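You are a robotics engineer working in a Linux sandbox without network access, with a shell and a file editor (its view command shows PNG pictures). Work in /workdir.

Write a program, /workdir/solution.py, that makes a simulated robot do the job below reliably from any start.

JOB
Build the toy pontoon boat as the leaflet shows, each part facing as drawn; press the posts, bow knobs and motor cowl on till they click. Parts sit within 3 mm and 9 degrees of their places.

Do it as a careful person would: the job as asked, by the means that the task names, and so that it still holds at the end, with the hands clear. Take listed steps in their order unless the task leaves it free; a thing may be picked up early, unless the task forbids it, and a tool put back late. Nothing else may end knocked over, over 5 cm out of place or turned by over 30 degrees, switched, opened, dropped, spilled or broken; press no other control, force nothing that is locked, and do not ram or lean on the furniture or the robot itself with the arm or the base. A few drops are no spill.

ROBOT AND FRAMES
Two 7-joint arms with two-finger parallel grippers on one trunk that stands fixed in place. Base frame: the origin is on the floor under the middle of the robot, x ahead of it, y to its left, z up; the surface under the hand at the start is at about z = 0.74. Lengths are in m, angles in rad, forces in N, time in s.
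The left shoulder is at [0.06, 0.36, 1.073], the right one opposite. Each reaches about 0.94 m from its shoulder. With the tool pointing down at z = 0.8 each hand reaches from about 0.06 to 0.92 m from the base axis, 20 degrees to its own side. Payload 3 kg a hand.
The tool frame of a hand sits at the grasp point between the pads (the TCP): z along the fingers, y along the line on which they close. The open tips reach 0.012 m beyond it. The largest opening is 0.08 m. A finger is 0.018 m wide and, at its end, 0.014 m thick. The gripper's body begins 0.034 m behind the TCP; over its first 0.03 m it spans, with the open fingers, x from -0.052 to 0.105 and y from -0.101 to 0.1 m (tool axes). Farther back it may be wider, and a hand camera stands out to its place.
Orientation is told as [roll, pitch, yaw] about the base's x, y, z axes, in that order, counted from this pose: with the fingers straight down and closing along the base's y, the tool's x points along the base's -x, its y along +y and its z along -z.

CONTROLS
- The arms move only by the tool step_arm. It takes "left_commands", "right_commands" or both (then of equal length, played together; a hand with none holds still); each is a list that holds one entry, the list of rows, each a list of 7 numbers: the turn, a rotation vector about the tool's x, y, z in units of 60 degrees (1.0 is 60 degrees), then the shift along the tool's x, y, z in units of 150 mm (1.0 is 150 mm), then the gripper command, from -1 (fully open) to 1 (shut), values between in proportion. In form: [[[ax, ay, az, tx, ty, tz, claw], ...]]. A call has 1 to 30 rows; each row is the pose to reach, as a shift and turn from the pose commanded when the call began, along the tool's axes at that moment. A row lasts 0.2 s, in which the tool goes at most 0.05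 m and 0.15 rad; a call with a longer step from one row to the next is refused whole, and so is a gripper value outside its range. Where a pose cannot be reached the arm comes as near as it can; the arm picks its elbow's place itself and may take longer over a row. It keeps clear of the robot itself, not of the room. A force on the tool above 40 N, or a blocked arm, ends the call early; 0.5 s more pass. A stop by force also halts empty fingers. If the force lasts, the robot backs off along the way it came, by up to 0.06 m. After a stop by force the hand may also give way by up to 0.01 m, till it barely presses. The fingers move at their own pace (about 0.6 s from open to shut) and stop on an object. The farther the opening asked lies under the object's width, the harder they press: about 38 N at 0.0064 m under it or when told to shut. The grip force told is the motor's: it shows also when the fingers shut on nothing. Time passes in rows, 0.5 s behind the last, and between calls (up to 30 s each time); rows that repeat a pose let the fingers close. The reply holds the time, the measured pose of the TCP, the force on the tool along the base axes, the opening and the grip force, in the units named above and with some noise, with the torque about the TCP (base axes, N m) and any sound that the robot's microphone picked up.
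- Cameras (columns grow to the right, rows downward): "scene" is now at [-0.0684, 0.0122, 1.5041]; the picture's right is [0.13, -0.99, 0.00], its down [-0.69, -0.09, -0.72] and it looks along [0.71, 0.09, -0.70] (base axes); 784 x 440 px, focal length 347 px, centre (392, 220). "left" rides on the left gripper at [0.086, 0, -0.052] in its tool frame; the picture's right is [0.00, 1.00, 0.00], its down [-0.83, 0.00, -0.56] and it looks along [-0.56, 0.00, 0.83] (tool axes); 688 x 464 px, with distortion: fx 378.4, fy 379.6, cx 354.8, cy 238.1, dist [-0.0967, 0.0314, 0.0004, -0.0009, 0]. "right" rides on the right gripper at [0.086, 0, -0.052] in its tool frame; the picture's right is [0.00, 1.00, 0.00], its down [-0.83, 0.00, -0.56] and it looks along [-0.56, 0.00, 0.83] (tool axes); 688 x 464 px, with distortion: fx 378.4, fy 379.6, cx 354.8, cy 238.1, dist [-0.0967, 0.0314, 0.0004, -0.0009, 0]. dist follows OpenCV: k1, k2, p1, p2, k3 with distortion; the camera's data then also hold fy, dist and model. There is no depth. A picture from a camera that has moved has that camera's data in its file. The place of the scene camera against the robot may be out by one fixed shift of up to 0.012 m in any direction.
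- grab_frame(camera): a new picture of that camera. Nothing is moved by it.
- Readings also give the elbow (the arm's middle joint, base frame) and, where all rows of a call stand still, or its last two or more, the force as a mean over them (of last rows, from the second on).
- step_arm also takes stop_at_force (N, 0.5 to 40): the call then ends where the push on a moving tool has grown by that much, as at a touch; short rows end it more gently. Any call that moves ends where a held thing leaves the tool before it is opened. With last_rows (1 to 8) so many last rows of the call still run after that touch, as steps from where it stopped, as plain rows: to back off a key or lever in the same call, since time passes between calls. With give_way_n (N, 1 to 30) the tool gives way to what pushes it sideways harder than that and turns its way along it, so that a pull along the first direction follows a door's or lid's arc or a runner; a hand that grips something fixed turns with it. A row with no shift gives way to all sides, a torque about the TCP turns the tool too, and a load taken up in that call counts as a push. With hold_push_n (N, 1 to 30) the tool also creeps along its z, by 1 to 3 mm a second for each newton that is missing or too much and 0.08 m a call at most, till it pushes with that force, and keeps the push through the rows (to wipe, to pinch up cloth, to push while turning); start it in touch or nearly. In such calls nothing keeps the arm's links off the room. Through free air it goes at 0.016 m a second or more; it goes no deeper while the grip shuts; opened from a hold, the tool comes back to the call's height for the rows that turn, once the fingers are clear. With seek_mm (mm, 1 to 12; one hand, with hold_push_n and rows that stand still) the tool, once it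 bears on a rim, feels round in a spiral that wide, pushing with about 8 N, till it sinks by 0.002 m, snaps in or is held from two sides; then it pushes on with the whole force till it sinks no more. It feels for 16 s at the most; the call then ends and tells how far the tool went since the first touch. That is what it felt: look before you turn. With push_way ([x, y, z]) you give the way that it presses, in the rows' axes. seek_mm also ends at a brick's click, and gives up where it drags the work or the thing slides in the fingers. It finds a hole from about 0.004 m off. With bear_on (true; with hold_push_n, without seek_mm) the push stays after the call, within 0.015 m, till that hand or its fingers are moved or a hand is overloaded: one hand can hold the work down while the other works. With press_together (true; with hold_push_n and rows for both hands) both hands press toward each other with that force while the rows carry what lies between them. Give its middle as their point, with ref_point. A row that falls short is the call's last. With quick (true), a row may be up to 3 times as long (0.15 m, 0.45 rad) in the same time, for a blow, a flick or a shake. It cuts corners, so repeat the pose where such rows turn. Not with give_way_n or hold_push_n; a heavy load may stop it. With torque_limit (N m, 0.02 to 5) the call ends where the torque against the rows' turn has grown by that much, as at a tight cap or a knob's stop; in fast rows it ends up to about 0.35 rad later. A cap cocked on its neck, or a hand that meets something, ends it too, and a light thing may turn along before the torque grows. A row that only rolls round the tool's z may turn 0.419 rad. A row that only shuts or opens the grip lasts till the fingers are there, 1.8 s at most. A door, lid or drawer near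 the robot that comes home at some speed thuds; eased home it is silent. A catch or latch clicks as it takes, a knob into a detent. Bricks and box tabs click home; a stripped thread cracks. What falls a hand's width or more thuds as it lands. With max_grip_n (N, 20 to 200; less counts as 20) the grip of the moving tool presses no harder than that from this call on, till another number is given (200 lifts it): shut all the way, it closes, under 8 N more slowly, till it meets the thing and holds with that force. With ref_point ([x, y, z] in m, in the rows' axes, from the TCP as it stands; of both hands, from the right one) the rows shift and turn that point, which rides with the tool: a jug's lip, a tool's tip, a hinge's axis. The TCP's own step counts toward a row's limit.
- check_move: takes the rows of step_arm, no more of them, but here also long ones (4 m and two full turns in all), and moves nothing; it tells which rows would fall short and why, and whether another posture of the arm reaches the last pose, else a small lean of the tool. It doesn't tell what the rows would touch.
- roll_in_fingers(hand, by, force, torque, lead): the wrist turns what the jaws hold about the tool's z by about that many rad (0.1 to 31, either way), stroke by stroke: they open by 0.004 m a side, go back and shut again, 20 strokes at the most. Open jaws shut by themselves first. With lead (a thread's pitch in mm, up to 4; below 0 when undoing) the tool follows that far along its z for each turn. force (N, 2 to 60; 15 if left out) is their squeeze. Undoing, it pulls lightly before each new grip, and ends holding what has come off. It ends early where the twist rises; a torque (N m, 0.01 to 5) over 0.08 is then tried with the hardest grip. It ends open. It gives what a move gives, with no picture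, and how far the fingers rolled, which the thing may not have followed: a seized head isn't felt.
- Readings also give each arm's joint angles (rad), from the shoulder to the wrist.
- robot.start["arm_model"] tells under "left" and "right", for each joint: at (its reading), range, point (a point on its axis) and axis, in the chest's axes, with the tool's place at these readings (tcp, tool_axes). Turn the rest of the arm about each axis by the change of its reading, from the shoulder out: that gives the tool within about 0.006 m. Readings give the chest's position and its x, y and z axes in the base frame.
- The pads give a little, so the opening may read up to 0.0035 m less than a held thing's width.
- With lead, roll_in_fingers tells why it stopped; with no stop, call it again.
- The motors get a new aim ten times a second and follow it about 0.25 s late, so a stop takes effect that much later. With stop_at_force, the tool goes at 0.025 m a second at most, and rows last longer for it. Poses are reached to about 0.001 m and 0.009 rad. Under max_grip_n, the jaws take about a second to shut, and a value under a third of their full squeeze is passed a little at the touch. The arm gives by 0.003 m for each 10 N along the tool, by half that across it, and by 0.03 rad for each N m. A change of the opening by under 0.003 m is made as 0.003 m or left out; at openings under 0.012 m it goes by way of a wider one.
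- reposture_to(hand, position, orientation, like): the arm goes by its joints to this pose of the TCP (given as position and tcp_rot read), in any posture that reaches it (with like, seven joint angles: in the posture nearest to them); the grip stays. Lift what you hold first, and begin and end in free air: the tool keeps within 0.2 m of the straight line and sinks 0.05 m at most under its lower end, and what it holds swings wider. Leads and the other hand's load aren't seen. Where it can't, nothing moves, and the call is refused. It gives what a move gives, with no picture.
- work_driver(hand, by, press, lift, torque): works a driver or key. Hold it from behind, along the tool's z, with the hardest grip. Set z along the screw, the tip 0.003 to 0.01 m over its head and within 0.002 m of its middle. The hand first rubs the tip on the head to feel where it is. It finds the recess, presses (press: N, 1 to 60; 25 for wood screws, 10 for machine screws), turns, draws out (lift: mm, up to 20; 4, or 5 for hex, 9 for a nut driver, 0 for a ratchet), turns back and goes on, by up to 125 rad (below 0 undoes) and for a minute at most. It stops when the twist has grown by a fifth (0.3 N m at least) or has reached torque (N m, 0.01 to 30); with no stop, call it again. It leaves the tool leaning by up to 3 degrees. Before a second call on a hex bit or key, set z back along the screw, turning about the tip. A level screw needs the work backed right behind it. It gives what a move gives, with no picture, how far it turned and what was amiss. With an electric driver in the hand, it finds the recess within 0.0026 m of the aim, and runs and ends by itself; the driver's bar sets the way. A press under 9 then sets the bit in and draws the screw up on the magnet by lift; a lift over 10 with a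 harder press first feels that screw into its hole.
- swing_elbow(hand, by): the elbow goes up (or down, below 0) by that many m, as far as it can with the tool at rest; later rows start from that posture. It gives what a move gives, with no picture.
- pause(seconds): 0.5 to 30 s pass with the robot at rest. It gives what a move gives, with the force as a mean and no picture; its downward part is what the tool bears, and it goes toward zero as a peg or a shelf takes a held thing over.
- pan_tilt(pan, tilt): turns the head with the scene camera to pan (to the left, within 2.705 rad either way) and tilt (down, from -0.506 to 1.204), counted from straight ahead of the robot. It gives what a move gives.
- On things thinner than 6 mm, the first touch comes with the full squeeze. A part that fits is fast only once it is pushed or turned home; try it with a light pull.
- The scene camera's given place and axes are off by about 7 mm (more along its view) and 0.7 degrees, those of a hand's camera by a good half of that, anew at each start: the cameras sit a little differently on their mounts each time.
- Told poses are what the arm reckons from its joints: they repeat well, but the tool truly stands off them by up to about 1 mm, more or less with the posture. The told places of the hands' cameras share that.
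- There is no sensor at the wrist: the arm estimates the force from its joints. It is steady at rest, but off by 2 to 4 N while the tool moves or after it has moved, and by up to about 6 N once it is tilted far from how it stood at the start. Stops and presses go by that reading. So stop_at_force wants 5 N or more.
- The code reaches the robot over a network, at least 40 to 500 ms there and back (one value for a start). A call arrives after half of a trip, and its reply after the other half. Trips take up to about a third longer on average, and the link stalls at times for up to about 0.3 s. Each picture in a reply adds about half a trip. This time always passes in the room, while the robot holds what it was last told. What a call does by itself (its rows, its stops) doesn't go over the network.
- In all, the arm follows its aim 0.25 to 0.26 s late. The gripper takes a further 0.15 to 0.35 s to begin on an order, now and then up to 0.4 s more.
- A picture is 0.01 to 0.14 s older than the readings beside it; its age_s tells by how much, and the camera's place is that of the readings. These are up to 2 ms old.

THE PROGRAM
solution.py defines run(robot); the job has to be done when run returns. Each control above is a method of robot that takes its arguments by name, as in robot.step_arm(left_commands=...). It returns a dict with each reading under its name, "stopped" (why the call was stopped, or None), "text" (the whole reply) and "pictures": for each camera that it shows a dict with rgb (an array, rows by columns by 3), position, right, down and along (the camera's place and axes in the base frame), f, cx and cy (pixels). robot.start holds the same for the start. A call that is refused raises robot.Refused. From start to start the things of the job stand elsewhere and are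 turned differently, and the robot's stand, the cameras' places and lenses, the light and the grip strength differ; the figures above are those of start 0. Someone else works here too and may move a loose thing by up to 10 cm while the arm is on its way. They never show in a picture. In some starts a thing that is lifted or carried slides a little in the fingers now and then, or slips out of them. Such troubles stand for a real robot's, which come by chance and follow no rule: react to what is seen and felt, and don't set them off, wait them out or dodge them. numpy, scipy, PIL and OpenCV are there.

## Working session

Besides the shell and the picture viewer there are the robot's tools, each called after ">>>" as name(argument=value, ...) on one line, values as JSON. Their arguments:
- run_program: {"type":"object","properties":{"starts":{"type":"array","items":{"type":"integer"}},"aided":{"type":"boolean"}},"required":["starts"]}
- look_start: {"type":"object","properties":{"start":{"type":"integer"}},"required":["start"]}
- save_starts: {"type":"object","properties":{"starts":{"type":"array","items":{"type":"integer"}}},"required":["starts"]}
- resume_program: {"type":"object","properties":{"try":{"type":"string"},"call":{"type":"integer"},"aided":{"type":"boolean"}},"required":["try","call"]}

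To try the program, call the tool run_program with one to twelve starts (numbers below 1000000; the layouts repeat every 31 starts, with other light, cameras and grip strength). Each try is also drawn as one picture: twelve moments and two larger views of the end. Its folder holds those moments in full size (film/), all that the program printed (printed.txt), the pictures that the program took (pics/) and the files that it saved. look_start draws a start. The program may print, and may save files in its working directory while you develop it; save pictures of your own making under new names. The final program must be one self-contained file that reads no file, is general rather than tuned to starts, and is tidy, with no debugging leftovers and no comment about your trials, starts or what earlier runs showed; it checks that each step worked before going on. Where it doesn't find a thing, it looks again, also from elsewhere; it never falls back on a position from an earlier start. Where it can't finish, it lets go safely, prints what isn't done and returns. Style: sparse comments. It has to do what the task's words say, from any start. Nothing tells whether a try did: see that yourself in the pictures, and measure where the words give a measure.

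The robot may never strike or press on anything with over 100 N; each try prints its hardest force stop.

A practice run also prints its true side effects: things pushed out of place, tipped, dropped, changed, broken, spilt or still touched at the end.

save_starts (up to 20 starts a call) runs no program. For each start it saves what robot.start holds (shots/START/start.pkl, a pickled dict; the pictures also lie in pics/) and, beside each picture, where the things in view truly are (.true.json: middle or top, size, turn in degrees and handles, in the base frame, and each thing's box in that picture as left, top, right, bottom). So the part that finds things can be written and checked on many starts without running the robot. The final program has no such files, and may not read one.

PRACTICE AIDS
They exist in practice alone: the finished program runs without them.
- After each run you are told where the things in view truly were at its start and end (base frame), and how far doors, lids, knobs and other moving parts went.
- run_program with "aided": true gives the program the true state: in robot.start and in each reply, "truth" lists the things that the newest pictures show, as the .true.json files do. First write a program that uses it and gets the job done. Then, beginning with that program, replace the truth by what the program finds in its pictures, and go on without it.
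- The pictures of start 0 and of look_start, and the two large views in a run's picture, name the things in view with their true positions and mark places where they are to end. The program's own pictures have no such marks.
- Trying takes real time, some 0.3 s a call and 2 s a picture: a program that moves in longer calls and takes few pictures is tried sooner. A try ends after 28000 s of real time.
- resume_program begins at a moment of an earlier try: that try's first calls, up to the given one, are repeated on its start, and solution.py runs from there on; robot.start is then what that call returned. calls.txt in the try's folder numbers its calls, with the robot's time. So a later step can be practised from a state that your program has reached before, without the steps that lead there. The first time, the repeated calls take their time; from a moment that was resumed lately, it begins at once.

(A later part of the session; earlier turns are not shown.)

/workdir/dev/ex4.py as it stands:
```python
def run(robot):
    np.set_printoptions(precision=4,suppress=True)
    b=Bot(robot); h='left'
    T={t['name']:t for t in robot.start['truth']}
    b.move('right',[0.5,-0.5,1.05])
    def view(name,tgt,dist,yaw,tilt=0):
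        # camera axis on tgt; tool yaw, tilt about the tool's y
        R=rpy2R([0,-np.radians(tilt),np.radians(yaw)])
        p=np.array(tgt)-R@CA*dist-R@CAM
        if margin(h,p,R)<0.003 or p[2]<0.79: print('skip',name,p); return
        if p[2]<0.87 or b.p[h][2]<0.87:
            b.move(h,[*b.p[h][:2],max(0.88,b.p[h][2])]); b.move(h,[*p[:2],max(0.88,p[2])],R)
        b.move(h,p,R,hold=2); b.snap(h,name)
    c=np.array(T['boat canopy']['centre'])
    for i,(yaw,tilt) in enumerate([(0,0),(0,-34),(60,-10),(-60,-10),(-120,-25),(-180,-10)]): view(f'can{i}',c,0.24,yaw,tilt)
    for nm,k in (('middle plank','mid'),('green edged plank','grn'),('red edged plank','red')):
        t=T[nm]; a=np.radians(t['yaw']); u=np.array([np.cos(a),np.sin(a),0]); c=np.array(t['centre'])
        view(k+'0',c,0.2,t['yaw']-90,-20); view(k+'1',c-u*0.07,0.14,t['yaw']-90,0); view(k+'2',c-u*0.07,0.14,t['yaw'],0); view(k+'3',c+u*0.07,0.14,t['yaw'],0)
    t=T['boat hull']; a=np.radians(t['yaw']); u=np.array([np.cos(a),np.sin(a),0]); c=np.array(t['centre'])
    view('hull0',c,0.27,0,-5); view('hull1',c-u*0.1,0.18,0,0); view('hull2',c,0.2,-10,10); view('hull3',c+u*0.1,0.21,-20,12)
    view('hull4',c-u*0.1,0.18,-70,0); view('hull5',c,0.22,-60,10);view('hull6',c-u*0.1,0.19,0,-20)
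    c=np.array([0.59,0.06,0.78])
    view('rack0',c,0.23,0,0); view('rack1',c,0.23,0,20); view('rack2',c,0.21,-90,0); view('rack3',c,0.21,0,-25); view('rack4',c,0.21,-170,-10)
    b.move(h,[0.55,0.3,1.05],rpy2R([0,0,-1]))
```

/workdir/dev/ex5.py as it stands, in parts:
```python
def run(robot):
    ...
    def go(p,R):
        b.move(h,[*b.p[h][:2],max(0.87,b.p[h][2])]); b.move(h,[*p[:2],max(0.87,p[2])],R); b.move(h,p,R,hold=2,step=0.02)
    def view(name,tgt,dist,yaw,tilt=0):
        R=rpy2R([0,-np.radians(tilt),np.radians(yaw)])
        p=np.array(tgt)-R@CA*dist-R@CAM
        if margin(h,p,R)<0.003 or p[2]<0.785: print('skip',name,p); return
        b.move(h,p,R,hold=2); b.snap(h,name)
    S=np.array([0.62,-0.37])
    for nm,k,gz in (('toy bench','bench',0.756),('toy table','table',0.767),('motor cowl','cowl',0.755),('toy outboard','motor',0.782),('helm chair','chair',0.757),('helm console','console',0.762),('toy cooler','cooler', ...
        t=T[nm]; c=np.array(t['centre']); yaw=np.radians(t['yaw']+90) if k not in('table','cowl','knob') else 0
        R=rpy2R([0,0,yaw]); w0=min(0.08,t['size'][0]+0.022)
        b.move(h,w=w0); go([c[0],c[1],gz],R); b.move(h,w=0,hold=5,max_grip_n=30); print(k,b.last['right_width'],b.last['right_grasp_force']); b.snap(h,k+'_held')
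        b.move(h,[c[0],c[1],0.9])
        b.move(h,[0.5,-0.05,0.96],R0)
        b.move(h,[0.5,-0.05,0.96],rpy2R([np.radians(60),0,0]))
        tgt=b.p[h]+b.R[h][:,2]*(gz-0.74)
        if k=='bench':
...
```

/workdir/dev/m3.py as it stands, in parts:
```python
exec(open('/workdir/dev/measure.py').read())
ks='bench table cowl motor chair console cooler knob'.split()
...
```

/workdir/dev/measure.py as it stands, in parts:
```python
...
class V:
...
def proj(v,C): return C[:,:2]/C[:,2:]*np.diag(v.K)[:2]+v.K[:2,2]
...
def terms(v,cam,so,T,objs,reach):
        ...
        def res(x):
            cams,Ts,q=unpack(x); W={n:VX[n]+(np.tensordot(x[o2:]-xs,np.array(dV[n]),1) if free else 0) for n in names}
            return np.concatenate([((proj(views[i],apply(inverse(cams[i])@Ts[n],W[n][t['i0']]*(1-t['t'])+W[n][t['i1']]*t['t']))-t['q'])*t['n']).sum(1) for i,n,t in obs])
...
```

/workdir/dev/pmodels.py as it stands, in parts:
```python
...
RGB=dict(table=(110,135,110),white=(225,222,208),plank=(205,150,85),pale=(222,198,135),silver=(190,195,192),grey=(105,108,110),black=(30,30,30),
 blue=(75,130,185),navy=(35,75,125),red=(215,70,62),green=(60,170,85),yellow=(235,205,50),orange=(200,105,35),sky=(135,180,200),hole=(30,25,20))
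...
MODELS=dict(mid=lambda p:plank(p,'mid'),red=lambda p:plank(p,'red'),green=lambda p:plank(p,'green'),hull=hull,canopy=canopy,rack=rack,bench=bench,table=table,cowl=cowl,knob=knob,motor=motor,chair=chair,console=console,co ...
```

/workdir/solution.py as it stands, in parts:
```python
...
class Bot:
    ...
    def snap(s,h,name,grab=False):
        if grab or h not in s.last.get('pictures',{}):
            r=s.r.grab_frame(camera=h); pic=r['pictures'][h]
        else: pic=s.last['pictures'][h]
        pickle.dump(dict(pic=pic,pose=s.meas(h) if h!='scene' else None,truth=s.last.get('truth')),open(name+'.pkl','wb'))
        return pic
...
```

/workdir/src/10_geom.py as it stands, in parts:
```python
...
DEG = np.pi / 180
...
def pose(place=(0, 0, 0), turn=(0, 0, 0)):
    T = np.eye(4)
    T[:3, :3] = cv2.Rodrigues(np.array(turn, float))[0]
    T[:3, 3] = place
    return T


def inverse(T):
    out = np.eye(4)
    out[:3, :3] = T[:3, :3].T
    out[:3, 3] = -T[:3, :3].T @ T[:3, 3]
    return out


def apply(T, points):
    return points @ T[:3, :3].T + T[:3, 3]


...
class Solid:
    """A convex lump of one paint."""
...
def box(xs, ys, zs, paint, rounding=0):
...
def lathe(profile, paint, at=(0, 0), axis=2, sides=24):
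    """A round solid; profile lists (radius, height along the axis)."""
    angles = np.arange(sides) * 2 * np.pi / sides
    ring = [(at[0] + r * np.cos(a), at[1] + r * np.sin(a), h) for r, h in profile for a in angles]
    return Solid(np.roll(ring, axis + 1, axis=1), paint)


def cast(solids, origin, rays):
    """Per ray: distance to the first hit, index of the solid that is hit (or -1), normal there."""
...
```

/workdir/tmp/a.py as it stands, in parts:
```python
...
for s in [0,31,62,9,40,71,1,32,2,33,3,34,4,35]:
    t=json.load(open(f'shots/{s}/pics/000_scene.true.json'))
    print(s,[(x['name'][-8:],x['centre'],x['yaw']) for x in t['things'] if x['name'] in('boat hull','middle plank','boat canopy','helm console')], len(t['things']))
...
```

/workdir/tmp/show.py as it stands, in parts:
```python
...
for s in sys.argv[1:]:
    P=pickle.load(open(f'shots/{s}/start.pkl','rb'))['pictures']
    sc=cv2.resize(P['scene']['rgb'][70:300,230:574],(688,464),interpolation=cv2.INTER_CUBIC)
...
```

View /workdir/tmp/m.png

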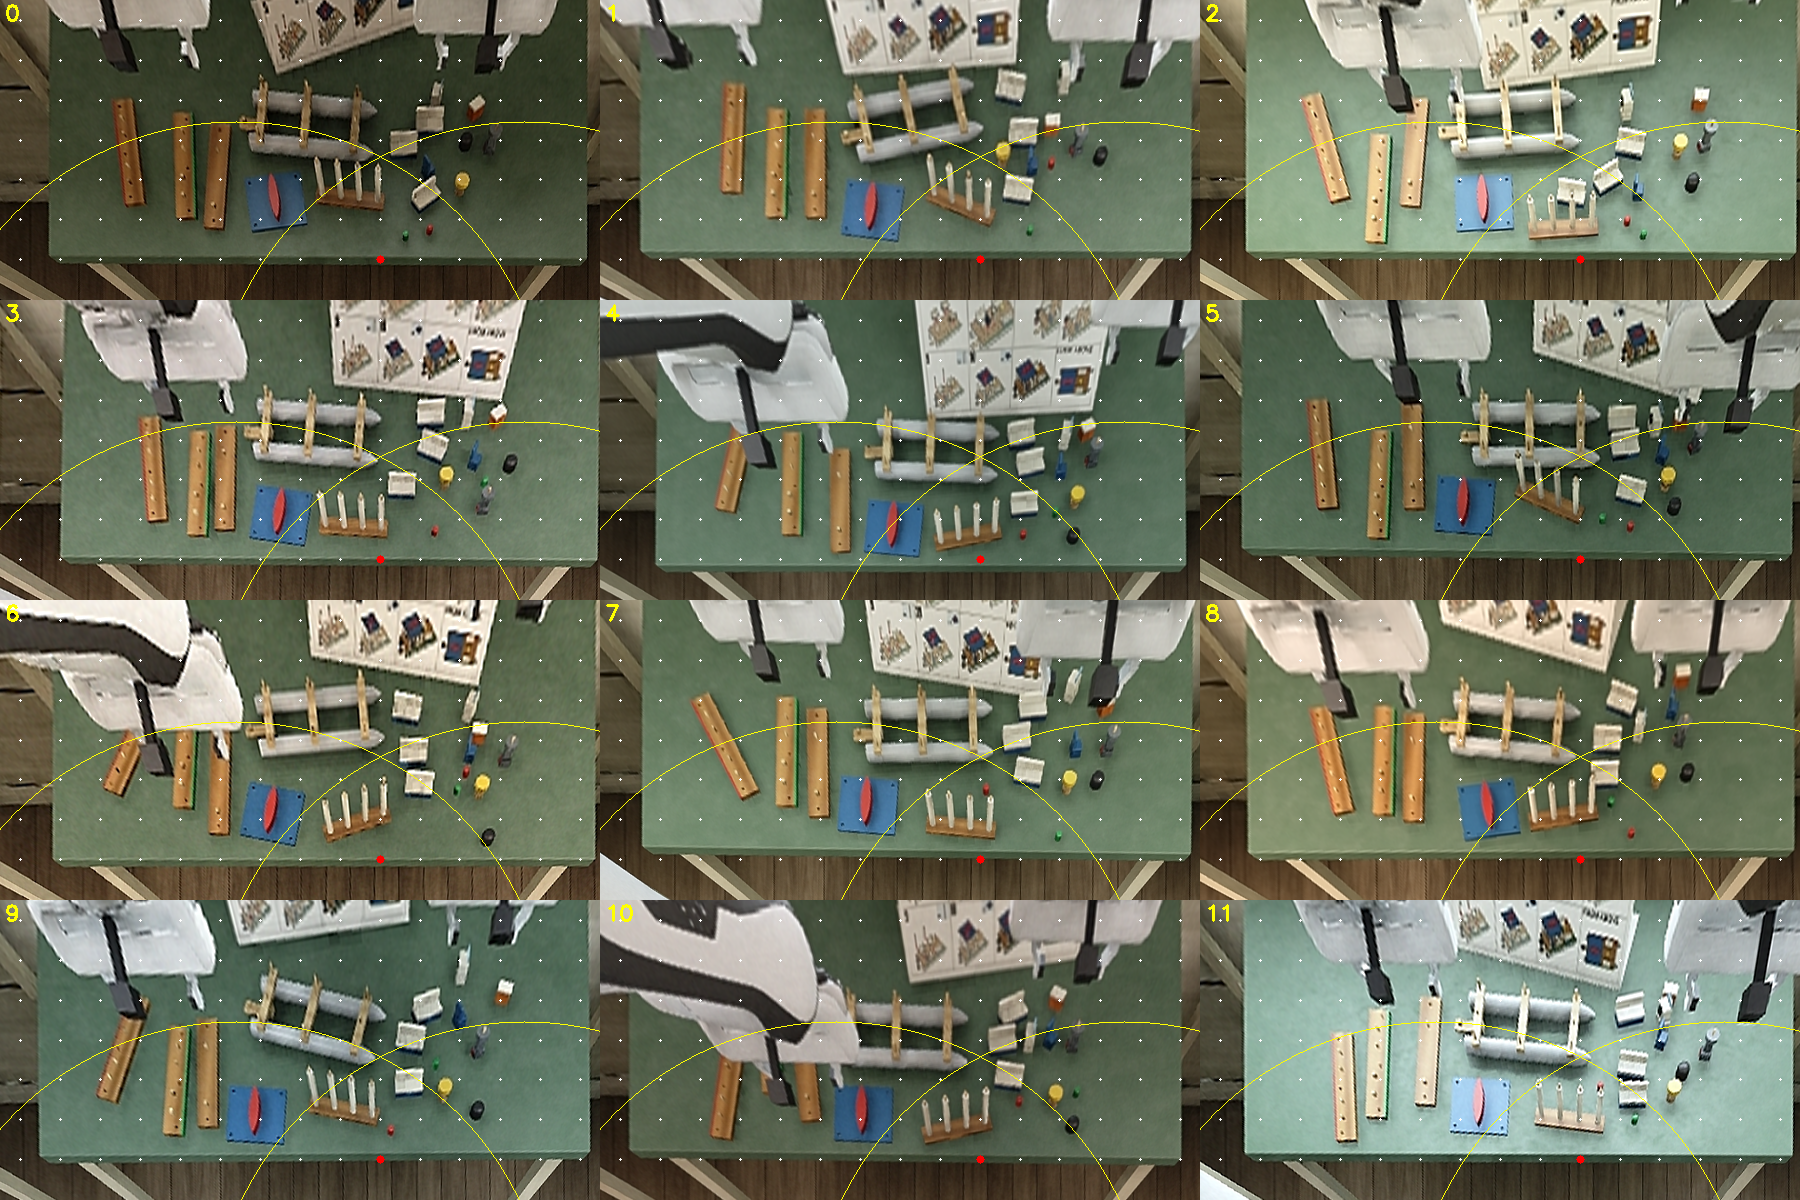

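```bash
cd /workdir
cat > src/20_models.py <<'E'


# ---------------------------------------------------------------- the parts

class Kind:
    """The model of a part. It looks the same again after a turn by `period` about its z."""

    def __init__(self, name, solids, period=2 * np.pi):
        self.name, self.solids, self.period = name, solids, period
        self.corners = np.vstack([solid.corners for solid in solids])
        self.low, self.high = self.corners.min(0), self.corners.max(0)
        self.middle = (self.low + self.high) / 2
        self.radius = np.linalg.norm(self.corners - self.middle, axis=1).max()


class Thing:
    def __init__(self, kind, place):
        self.kind, self.pose = kind, place


def both(half):
    return -half, half


def pin(x, y, foot, top):
    return lathe([(3, foot), (3, top - 1.2), (2.2, top)], "pale", (x, y), sides=16)


def stud(x, y, foot, top):
    return box((x - 3.9, x + 3.9), (y - 3.9, y + 3.9), (foot, top), "pale")


def hole(x, y, z, radius=3.5):
    return lathe([(radius, z - 0.02), (radius, z + 0.02)], "hole", (x, y), sides=16)


def side_plank(side, paint):
    return [box(both(130), (-24.5 * side, 19.5 * side), (0, 8.8), "wood"),
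            box(both(130), (19.5 * side, 24.5 * side), (0, 8.8), paint),
            *[hole(x, 8 * side, 8.8) for x in BEAMS], *[pin(x, 2 * side, 8.8, 17.8) for x in (38, 78)]]


def knob(paint):
    return [lathe([(7.4, 0), (7.4, 13.5), (6.4, 15.4), (4, 17)], paint)]


BEAMS = (-113, -7, 113)
HULL = Kind("hull", [
    *[lathe([(14, -143), (16, -141), (16, 122), (12, 142.4), (2, 161.7)], "silver", (y, 16), axis=0)
      for y in both(52)],
    *[box((x - 9, x + 9), both(70), (29, 38), "pale") for x in BEAMS],
    *[pin(x, y, 38, 56.2) for x in BEAMS for y in both(58)], *[pin(x, 0, 38, 47.2) for x in both(113)],
    box((-177, -107), both(12), (6.7, 12), "pale"), box((-119, -107), both(12), (12, 29), "pale"),
    stud(-163, 0, 12, 21)])
MIDDLE_PLANK = Kind("middle plank", [
    box(both(130), both(24.5), (0, 8.8), "wood"), hole(-113, 0, 8.8), hole(113, 0, 8.8),
    pin(58, 0, 8.8, 17.8), stud(-80, 0, 8.8, 17.8)])
RED_PLANK = Kind("red edged plank", side_plank(1, "red") + [pin(x, 2, 8.8, 17.8) for x in (-80, -40)])
GREEN_PLANK = Kind("green edged plank", side_plank(-1, "green") + [stud(x, 2, 8.8, 17.8) for x in (-79, -34)])
COOLER = Kind("cooler", [
    box(both(15.9), both(10.8), (0, 20.2), "orange"), box(both(16.5), both(11.5), (20.2, 25), "white", 1.5)], np.pi)
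TABLE = Kind("toy table", [
    lathe([(11, 0), (11, 10)], "wood"), lathe([(4.5, 10), (4.5, 24)], "wood"),
    lathe([(16, 24), (16, 32.1), (15, 33.1)], "yellow")], 0)
BENCH = Kind("bench", [
    box(both(32.3), both(16.3), (0, 10.9), "navy"), box(both(33), both(17), (10.9, 17.3), "white", 2),
    box(both(33), (8, 17), (17.3, 34.3), "white", 3)])
CHAIR = Kind("helm chair", [
    box(both(11.9), both(12.9), (0, 19), "navy", 0.7), box((-12, -5), both(13), (19, 42.1), "navy", 3)])
CONSOLE = Kind("helm console", [
    box(both(11), both(16), (0, 30), "white"), box(both(11), both(16), (20, 36.1), "white", 2),
    box((6.2, 8.9), both(15.7), (36.1, 45.7), "sky"), lathe([(9, -14), (9, -11)], "black", (0, 27), axis=0)])
OUTBOARD = Kind("outboard", [
    box(both(13), both(11), (0, 12.4), "grey"), box(both(8.8), both(5.5), (12.4, 39), "grey"),
    lathe([(15, 39), (15, 47)], "grey"), pin(0, 0, 47, 56),
    lathe([(5.5, -15.3), (5.5, -13)], "red", (0, 8), axis=0, sides=8)])
COWL = Kind("motor cowl", [lathe([(15.4, 0), (15.4, 16.5), (12.8, 21.1), (8, 24)], "black")], 0)
RED_KNOB = Kind("red bow knob", knob("red"), 0)
GREEN_KNOB = Kind("green bow knob", knob("green"), 0)
POST = Kind("post", [lathe([(6.6, 0), (6.6, 75.3)], "white"), pin(0, 0, 75.3, 84.3)], 0)
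CANOPY = Kind("canopy", [
    box(both(66), both(70), (0, 5.8), "blue"), *[hole(x, y, 5.8, 3.65) for x in both(53) for y in both(58)],
    Solid([(56.7 * t, side * (12 - 11 * t * t), z) for t in np.linspace(-1, 1, 11) for side in both(1)
           for z in (5.8, 20.4)], "red")], np.pi)
RACK = Kind("post rack", [box(both(85), both(20), (0, 8), "wood")], np.pi)
RACK_SEATS = [pose((x / 1000, 0, 0.008)) for x in (-69, -23, 23, 69)]


def card(height):
    lean = 20 * DEG
    return Solid([(up * np.sin(lean) + back, y, up * np.cos(lean))
                  for up in (0, height) for y in both(212) for back in (0, 3)], "paper")


LEAFLET = Kind("leaflet", [card(300)])
E
cat > dev/col.py <<'E'
import pickle,glob,json
exec(open('/workdir/dev/measure.py').read()); old=dict(RGB)
exec(open('/workdir/src/20_models.py').read()); RGB['wood']=RGB['plank']; RGB['paper']=RGB['white']
KN={'boat hull':HULL,'middle plank':MIDDLE_PLANK,'red edged plank':RED_PLANK,'green edged plank':GREEN_PLANK,'toy bench':BENCH,'helm console':CONSOLE,'helm chair':CHAIR,'toy table':TABLE,'toy cooler':COOLER,'toy outboard':OUTBOARD,'boat canopy':CANOPY,'motor cowl':COWL,'red bow knob':RED_KNOB,'green bow knob':GREEN_KNOB}
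for k in KN.values(): MODELS[k.name]=(lambda k:lambda p:k.solids)(k)
out=[]
import io,contextlib
for s in sorted(int(x.split('/')[1]) for x in glob.glob('shots/*')):
    st=pickle.load(open(f'shots/{s}/start.pkl','rb')); tr=json.load(open(f'shots/{s}/pics/000_scene.true.json'))['things']
    for h in('left','right'):
        pickle.dump(dict(pic=st['pictures'][h]),open('tmp/v.pkl','wb')); v=V('tmp/v.pkl')
        objs=[(KN[t['name']].solids,pose([*t['centre'][:2],.74],Z*t['yaw']*DEG)) for t in tr]
        x=np.zeros(6); sig=np.array([.005]*3+[.01]*3)
        for reach in(12,9,6,4,2):
            cam=v.told@pose(x[:3],x[3:]); obs=[]
            for so,T in objs:
                t=terms(v,cam,so,T,objs,reach)
                if t: Vx=apply(T,np.vstack([a.corners for a in so])); obs.append((Vx[t['i0']]*(1-t['t'])+Vx[t['i1']]*t['t'],t['q'],t['n'],t['w']))
            P,q,n,w0=map(np.concatenate,zip(*obs)); res=lambda x:((proj(v,apply(inverse(v.told@pose(x[:3],x[3:])),P))-q)*n).sum(1)
            r=res(x); J=np.column_stack([(res(x+np.eye(6)[k]*sig[k]*1e-4)-r)/1e-4 for k in range(6)])
            for it in range(5):
                w=w0**2/(1+(r/(reach/4))**2); x=x+sig*np.linalg.solve((J.T*w)@J+np.eye(6),-(J.T*w)@r-x/sig); r=res(x)
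        cam=v.told@pose(x[:3],x[3:]); uv=np.dstack(np.meshgrid(np.arange(688.),np.arange(464.))).reshape(-1,2)
        ray=np.column_stack([(uv-v.K[:2,2])/np.diag(v.K)[:2],np.ones(len(uv))]); D=np.full(len(uv),np.inf); names=list(RGB); lab=np.zeros(len(uv),int); up=np.ones(len(uv))
        for so,T in objs:
            M=inverse(T)@cam; d,w,nn=cast(so,M[:3,3],ray@M[:3,:3].T); k=d<D; D[k]=d[k]; lab[k]=np.array([names.index(a.paint) for a in so])[w[k]]; up[k]=nn[k,2]
        W=ray@cam[:3,:3].T; G=cam[:3,3]+W*((.74-cam[2,3])/W[:,2])[:,None]
        bad=(G[:,0]<.54)|(G[:,0]>.92)|(G[:,1]<-.42)|(G[:,1]>.76)|((G[:,1]<.2)&(G[:,1]>-.1)&(G[:,0]<.76)); lab[bad&(lab==0)]=99
        lab[(uv[:,1]>325)&((uv[:,0]<260)|(uv[:,0]>450))]=99; lab=lab.reshape(464,688).astype(np.uint8)
        inner=(cv2.erode(lab,np.ones((3,3)))==cv2.dilate(lab,np.ones((3,3)))); im=cv2.GaussianBlur(v.im,(0,0),.7)
        out.append((s,h,{nm:np.column_stack([im[inner&(lab==i)],up.reshape(464,688)[inner&(lab==i)]])[::(20 if i==0 else 1)] for i,nm in enumerate(names)}))
        print(s,h,np.median(np.abs(r)).round(2),x[:3]*1e3,x[3:]/DEG,np.median(out[-1][2]['table'],0)[:3],flush=True)
pickle.dump(out,open('tmp/col.pkl','wb'))
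E
time python3 dev/col.py | tail -42
```

```text
0 left 0.32 [ 2.086  3.645 -2.068] [ 0.015 -0.091 -0.275] [ 91.104 105.636  78.17 ]
0 right 0.51 [-7.7    4.468 -4.132] [ 0.767  1.03  -0.021] [81.902 97.288 74.375]
1 left 0.33 [5.178 2.463 3.233] [-0.344  0.378  0.269] [121.936 140.594 110.95 ]
1 right 0.35 [ 1.51  -5.515 -0.005] [ 0.026  0.075 -0.128] [109.812 127.236 103.941]
2 left 0.31 [-2.598  2.235  1.693] [0.197 0.621 0.022] [139.989 148.329 116.478]
2 right 0.33 [  0.176  -1.818 -11.466] [-0.396  0.202 -0.463] [107.876 131.92  113.177]
3 left 0.36 [ 1.314  6.733 -5.865] [ 0.06  -0.505  0.123] [110.934 134.965 113.611]
3 right 0.54 [-9.954  4.83  -2.281] [0.779 1.439 0.254] [121.552 145.314 119.82 ]
4 left 0.31 [3.23  2.934 3.111] [0.186 0.431 0.062] [ 99.823 128.926 110.077]
4 right 0.6 [-23.785   6.954   0.605] [0.889 2.603 0.106] [ 87.237 106.095  85.36 ]
5 left 0.26 [-0.291  2.162  8.098] [-0.156  0.487 -0.417] [77.566 94.851 74.77 ]
5 right 0.51 [-8.829 -1.113  0.368] [ 0.438  1.044 -0.419] [ 81.258 101.898  79.352]
6 left 0.19 [ 0.421  3.016 -2.051] [-0.163 -0.186 -0.379] [107.015 122.813  96.191]
6 right 0.58 [-9.632 11.739  2.957] [ 0.848  1.333 -0.298] [ 92.279 103.113  78.902]
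7 left 0.5 [-8.575  1.809  7.383] [ 0.813  0.329 -0.421] [125.508 152.467 123.103]
7 right 0.43 [-7.67  -3.32   3.312] [-0.34   1.093 -0.188] [112.731 138.342 113.815]
8 left 0.34 [ 2.507 -0.316  6.743] [ 0.031  0.043 -0.628] [125.046 147.942 117.673]
8 right 0.53 [-6.083  0.761  3.105] [-0.023  1.106  0.277] [ 92.595 111.917  89.871]
9 left 0.2 [-5.997 -3.534 -2.897] [ 0.146  0.618 -0.083] [ 87.334 113.885  98.475]
9 right 0.71 [ -4.67   12.353 -13.379] [ 2.137  0.377 -0.086] [ 94.874 116.297  99.576]
10 left 0.23 [-4.921  0.82   0.771] [0.053 0.077 0.197] [113.212 130.986 105.054]
10 right 0.68 [ -0.65    2.815 -12.43 ] [0.394 0.896 0.31 ] [102.395 116.917  92.786]
11 left 0.35 [0.853 0.454 7.683] [-0.352 -0.302 -0.092] [149.055 184.277 171.141]
11 right 0.54 [-10.335   0.681  -3.252] [ 0.04   0.801 -0.206] [167.688 196.515 181.755]
31 left 0.29 [ 0.311 -2.844  3.215] [ 0.317 -0.409 -0.307] [135.337 157.172 138.654]
31 right 0.48 [-3.727 -3.187 -2.603] [0.199 0.857 0.305] [116.764 139.275 124.443]
32 left 0.24 [ 0.705  2.869 -4.507] [ 0.796  0.264 -0.095] [ 99.713 114.547  87.051]
32 right 0.41 [-0.219  2.427  6.101] [-0.015 -0.281 -0.1  ] [ 96.942 118.808  93.571]
33 left 0.25 [ 1.148  7.148 -5.141] [-0.045 -0.654 -0.125] [113.684 145.452 126.168]
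33 right 0.29 [-1.681 -2.755  0.207] [-0.072 -0.114  0.222] [101.393 121.481  97.124]
34 left 0.36 [ 1.74  -0.288  1.314] [0.082 0.02  0.049] [149.009 165.983 142.069]
34 right 0.56 [-8.325 -4.712  2.073] [-0.088  0.829 -0.324] [143.065 153.817 126.588]
35 left 0.36 [-1.661  0.83  -3.496] [ 0.031  0.314 -0.113] [111.535 136.792 114.584]
35 right 0.45 [-7.017 -0.364  2.435] [ 0.09   0.349 -0.064] [113.632 132.872 108.334]
40 left 0.4 [ 3.2    0.341 -4.035] [0.224 0.051 0.121] [ 88.56  103.236  81.22 ]
40 right 0.67 [-10.459   7.524   0.195] [ 0.898  1.584 -0.33 ] [ 83.235 100.329  76.839]
62 left 0.25 [ 2.866  2.547 -1.693] [0.076 0.359 0.859] [ 96.248 119.048  94.364]
62 right 0.37 [-1.796 -0.694 -7.947] [ 0.183  0.417 -0.097] [111.99  135.968 113.894]
71 left 0.31 [-3.496  1.845 -7.191] [ 0.316 -0.063  0.107] [146.575 171.05  157.057]
71 right 0.4 [ 0.796 -1.269  2.622] [ 0.032  0.271 -0.172] [140.49  164.848 146.739]
real	2m14.665s
user	3m10.091s
sys	0m3.609s
```

```bash
cd /workdir; ls
```

```text
dev
pics
runs
shots
solution.py
src
start0
tmp
```

```bash
cd /workdir; cat src/10_geom.py; cat src/20_models.py
```

```text
"""Builds the toy pontoon boat.

The left arm brings the hull within its reach and mounts the parts in the leaflet's order;
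the right arm passes it the parts that lie too far off. All things are located by fitting
solid models to the hand cameras' pictures. Model sizes are in mm, all else in m and rad.
"""
import itertools

import cv2
import numpy as np
from scipy.spatial import ConvexHull
from scipy.spatial.transform import Rotation

X, Y, Z = np.eye(3)
DEG = np.pi / 180


# ---------------------------------------------------------------- poses and solids

def pose(place=(0, 0, 0), turn=(0, 0, 0)):
    T = np.eye(4)
    T[:3, :3] = cv2.Rodrigues(np.array(turn, float))[0]
    T[:3, 3] = place
    return T


def inverse(T):
    out = np.eye(4)
    out[:3, :3] = T[:3, :3].T
    out[:3, 3] = -T[:3, :3].T @ T[:3, 3]
    return out


def apply(T, points):
    return points @ T[:3, :3].T + T[:3, 3]


def shifted(T, by):
    out = T.copy()
    out[:3, 3] += by
    return out


def turned(T, turn):
    """T turned about its own origin; the turn is given along the outer axes."""
    out = T.copy()
    out[:3, :3] = pose(turn=turn)[:3, :3] @ T[:3, :3]
    return out


def turn_of(T):
    return Rotation.from_matrix(T[:3, :3]).as_rotvec()


def yaw_of(T):
    return np.arctan2(T[1, 0] - T[0, 1], T[0, 0] + T[1, 1])


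def wrap(angle, period=2 * np.pi):
    return (angle + period / 2) % period - period / 2


def unit(v):
    return v / np.maximum(np.linalg.norm(v, axis=-1, keepdims=True), 1e-12)


class Solid:
    """A convex lump of one paint."""

    def __init__(self, corners, paint):
        self.corners = np.array(corners, float) / 1000
        self.paint = paint
        hull = ConvexHull(self.corners)
        self.planes, face = np.unique(hull.equations.round(9), axis=0, return_inverse=True)
        self.facets, self.facet_face = hull.simplices, face.ravel()
        i, k = np.nonzero(self.facet_face[:, None] < self.facet_face[hull.neighbors])
        self.edges = np.column_stack([hull.simplices[i, (k + 1) % 3], hull.simplices[i, (k + 2) % 3]])
        self.sides = np.column_stack([self.facet_face[i], self.facet_face[hull.neighbors[i, k]]])
        self.low, self.high = self.corners.min(0), self.corners.max(0)


def box(xs, ys, zs, paint, rounding=0):
    if not rounding:
        return Solid(list(itertools.product(xs, ys, zs)), paint)
    spans = np.sort([xs, ys, zs], axis=1)
    middle, half = spans.mean(1), (spans[:, 1] - spans[:, 0]) / 2 - rounding
    arc = unit(np.array([v for v in itertools.product((0, 1), repeat=3) if any(v)], float))
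    signs = np.array(list(itertools.product((-1, 1), repeat=3)))
    return Solid((middle + signs[:, None] * (half + rounding * arc)).reshape(-1, 3), paint)


def lathe(profile, paint, at=(0, 0), axis=2, sides=24):
    """A round solid; profile lists (radius, height along the axis)."""
    angles = np.arange(sides) * 2 * np.pi / sides
    ring = [(at[0] + r * np.cos(a), at[1] + r * np.sin(a), h) for r, h in profile for a in angles]
    return Solid(np.roll(ring, axis + 1, axis=1), paint)


def cast(solids, origin, rays):
    """Per ray: distance to the first hit, index of the solid that is hit (or -1), normal there."""
    depth = np.full(len(rays), np.inf)
    which = np.full(len(rays), -1)
    normal = np.zeros_like(rays)
    per_ray = 1 / np.where(np.abs(rays) < 1e-12, 1e-12, rays)
    for index, solid in enumerate(solids):
        a, b = (solid.low - origin) * per_ray, (solid.high - origin) * per_ray
        enter = np.minimum(a, b).max(1)
        near = np.flatnonzero((enter <= np.maximum(a, b).min(1)) & (enter < depth))
        if not len(near):
            continue
        slope = rays[near] @ solid.planes[:, :3].T
        slope[slope == 0] = 1e-12
        t = -(solid.planes[:, :3] @ origin + solid.planes[:, 3]) / slope
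        inward = np.where(slope < 0, t, -np.inf)
        enter = inward.max(1)
        hit = (enter <= np.where(slope > 0, t, np.inf).min(1)) & (enter > 0) & (enter < depth[near])
        depth[near[hit]], which[near[hit]] = enter[hit], index
        normal[near[hit]] = solid.planes[inward[hit].argmax(1), :3]
    return depth, which, normal


# ---------------------------------------------------------------- the parts

class Kind:
    """The model of a part. It looks the same again after a turn by `period` about its z."""

    def __init__(self, name, solids, period=2 * np.pi):
        self.name, self.solids, self.period = name, solids, period
        self.corners = np.vstack([solid.corners for solid in solids])
        self.low, self.high = self.corners.min(0), self.corners.max(0)
        self.middle = (self.low + self.high) / 2
        self.radius = np.linalg.norm(self.corners - self.middle, axis=1).max()


class Thing:
    def __init__(self, kind, place):
        self.kind, self.pose = kind, place


def both(half):
    return -half, half


def pin(x, y, foot, top):
    return lathe([(3, foot), (3, top - 1.2), (2.2, top)], "pale", (x, y), sides=16)


def stud(x, y, foot, top):
    return box((x - 3.9, x + 3.9), (y - 3.9, y + 3.9), (foot, top), "pale")


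def hole(x, y, z, radius=3.5):
    return lathe([(radius, z - 0.02), (radius, z + 0.02)], "hole", (x, y), sides=16)


def side_plank(side, paint):
    return [box(both(130), (-24.5 * side, 19.5 * side), (0, 8.8), "wood"),
            box(both(130), (19.5 * side, 24.5 * side), (0, 8.8), paint),
            *[hole(x, 8 * side, 8.8) for x in BEAMS], *[pin(x, 2 * side, 8.8, 17.8) for x in (38, 78)]]


def knob(paint):
    return [lathe([(7.4, 0), (7.4, 13.5), (6.4, 15.4), (4, 17)], paint)]


BEAMS = (-113, -7, 113)
HULL = Kind("hull", [
    *[lathe([(14, -143), (16, -141), (16, 122), (12, 142.4), (2, 161.7)], "silver", (y, 16), axis=0)
      for y in both(52)],
    *[box((x - 9, x + 9), both(70), (29, 38), "pale") for x in BEAMS],
    *[pin(x, y, 38, 56.2) for x in BEAMS for y in both(58)], *[pin(x, 0, 38, 47.2) for x in both(113)],
    box((-177, -107), both(12), (6.7, 12), "pale"), box((-119, -107), both(12), (12, 29), "pale"),
    stud(-163, 0, 12, 21)])
MIDDLE_PLANK = Kind("middle plank", [
    box(both(130), both(24.5), (0, 8.8), "wood"), hole(-113, 0, 8.8), hole(113, 0, 8.8),
    pin(58, 0, 8.8, 17.8), stud(-80, 0, 8.8, 17.8)])
RED_PLANK = Kind("red edged plank", side_plank(1, "red") + [pin(x, 2, 8.8, 17.8) for x in (-80, -40)])
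GREEN_PLANK = Kind("green edged plank", side_plank(-1, "green") + [stud(x, 2, 8.8, 17.8) for x in (-79, -34)])
COOLER = Kind("cooler", [
    box(both(15.9), both(10.8), (0, 20.2), "orange"), box(both(16.5), both(11.5), (20.2, 25), "white", 1.5)], np.pi)
TABLE = Kind("toy table", [
    lathe([(11, 0), (11, 10)], "wood"), lathe([(4.5, 10), (4.5, 24)], "wood"),
    lathe([(16, 24), (16, 32.1), (15, 33.1)], "yellow")], 0)
BENCH = Kind("bench", [
    box(both(32.3), both(16.3), (0, 10.9), "navy"), box(both(33), both(17), (10.9, 17.3), "white", 2),
    box(both(33), (8, 17), (17.3, 34.3), "white", 3)])
CHAIR = Kind("helm chair", [
    box(both(11.9), both(12.9), (0, 19), "navy", 0.7), box((-12, -5), both(13), (19, 42.1), "navy", 3)])
CONSOLE = Kind("helm console", [
    box(both(11), both(16), (0, 30), "white"), box(both(11), both(16), (20, 36.1), "white", 2),
    box((6.2, 8.9), both(15.7), (36.1, 45.7), "sky"), lathe([(9, -14), (9, -11)], "black", (0, 27), axis=0)])
OUTBOARD = Kind("outboard", [
    box(both(13), both(11), (0, 12.4), "grey"), box(both(8.8), both(5.5), (12.4, 39), "grey"),
    lathe([(15, 39), (15, 47)], "grey"), pin(0, 0, 47, 56),
    lathe([(5.5, -15.3), (5.5, -13)], "red", (0, 8), axis=0, sides=8)])
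COWL = Kind("motor cowl", [lathe([(15.4, 0), (15.4, 16.5), (12.8, 21.1), (8, 24)], "black")], 0)
RED_KNOB = Kind("red bow knob", knob("red"), 0)
GREEN_KNOB = Kind("green bow knob", knob("green"), 0)
POST = Kind("post", [lathe([(6.6, 0), (6.6, 75.3)], "white"), pin(0, 0, 75.3, 84.3)], 0)
CANOPY = Kind("canopy", [
    box(both(66), both(70), (0, 5.8), "blue"), *[hole(x, y, 5.8, 3.65) for x in both(53) for y in both(58)],
    Solid([(56.7 * t, side * (12 - 11 * t * t), z) for t in np.linspace(-1, 1, 11) for side in both(1)
           for z in (5.8, 20.4)], "red")], np.pi)
RACK = Kind("post rack", [box(both(85), both(20), (0, 8), "wood")], np.pi)
RACK_SEATS = [pose((x / 1000, 0, 0.008)) for x in (-69, -23, 23, 69)]


def card(height):
    lean = 20 * DEG
    return Solid([(up * np.sin(lean) + back, y, up * np.cos(lean))
                  for up in (0, height) for y in both(212) for back in (0, 3)], "paper")


LEAFLET = Kind("leaflet", [card(300)])
```

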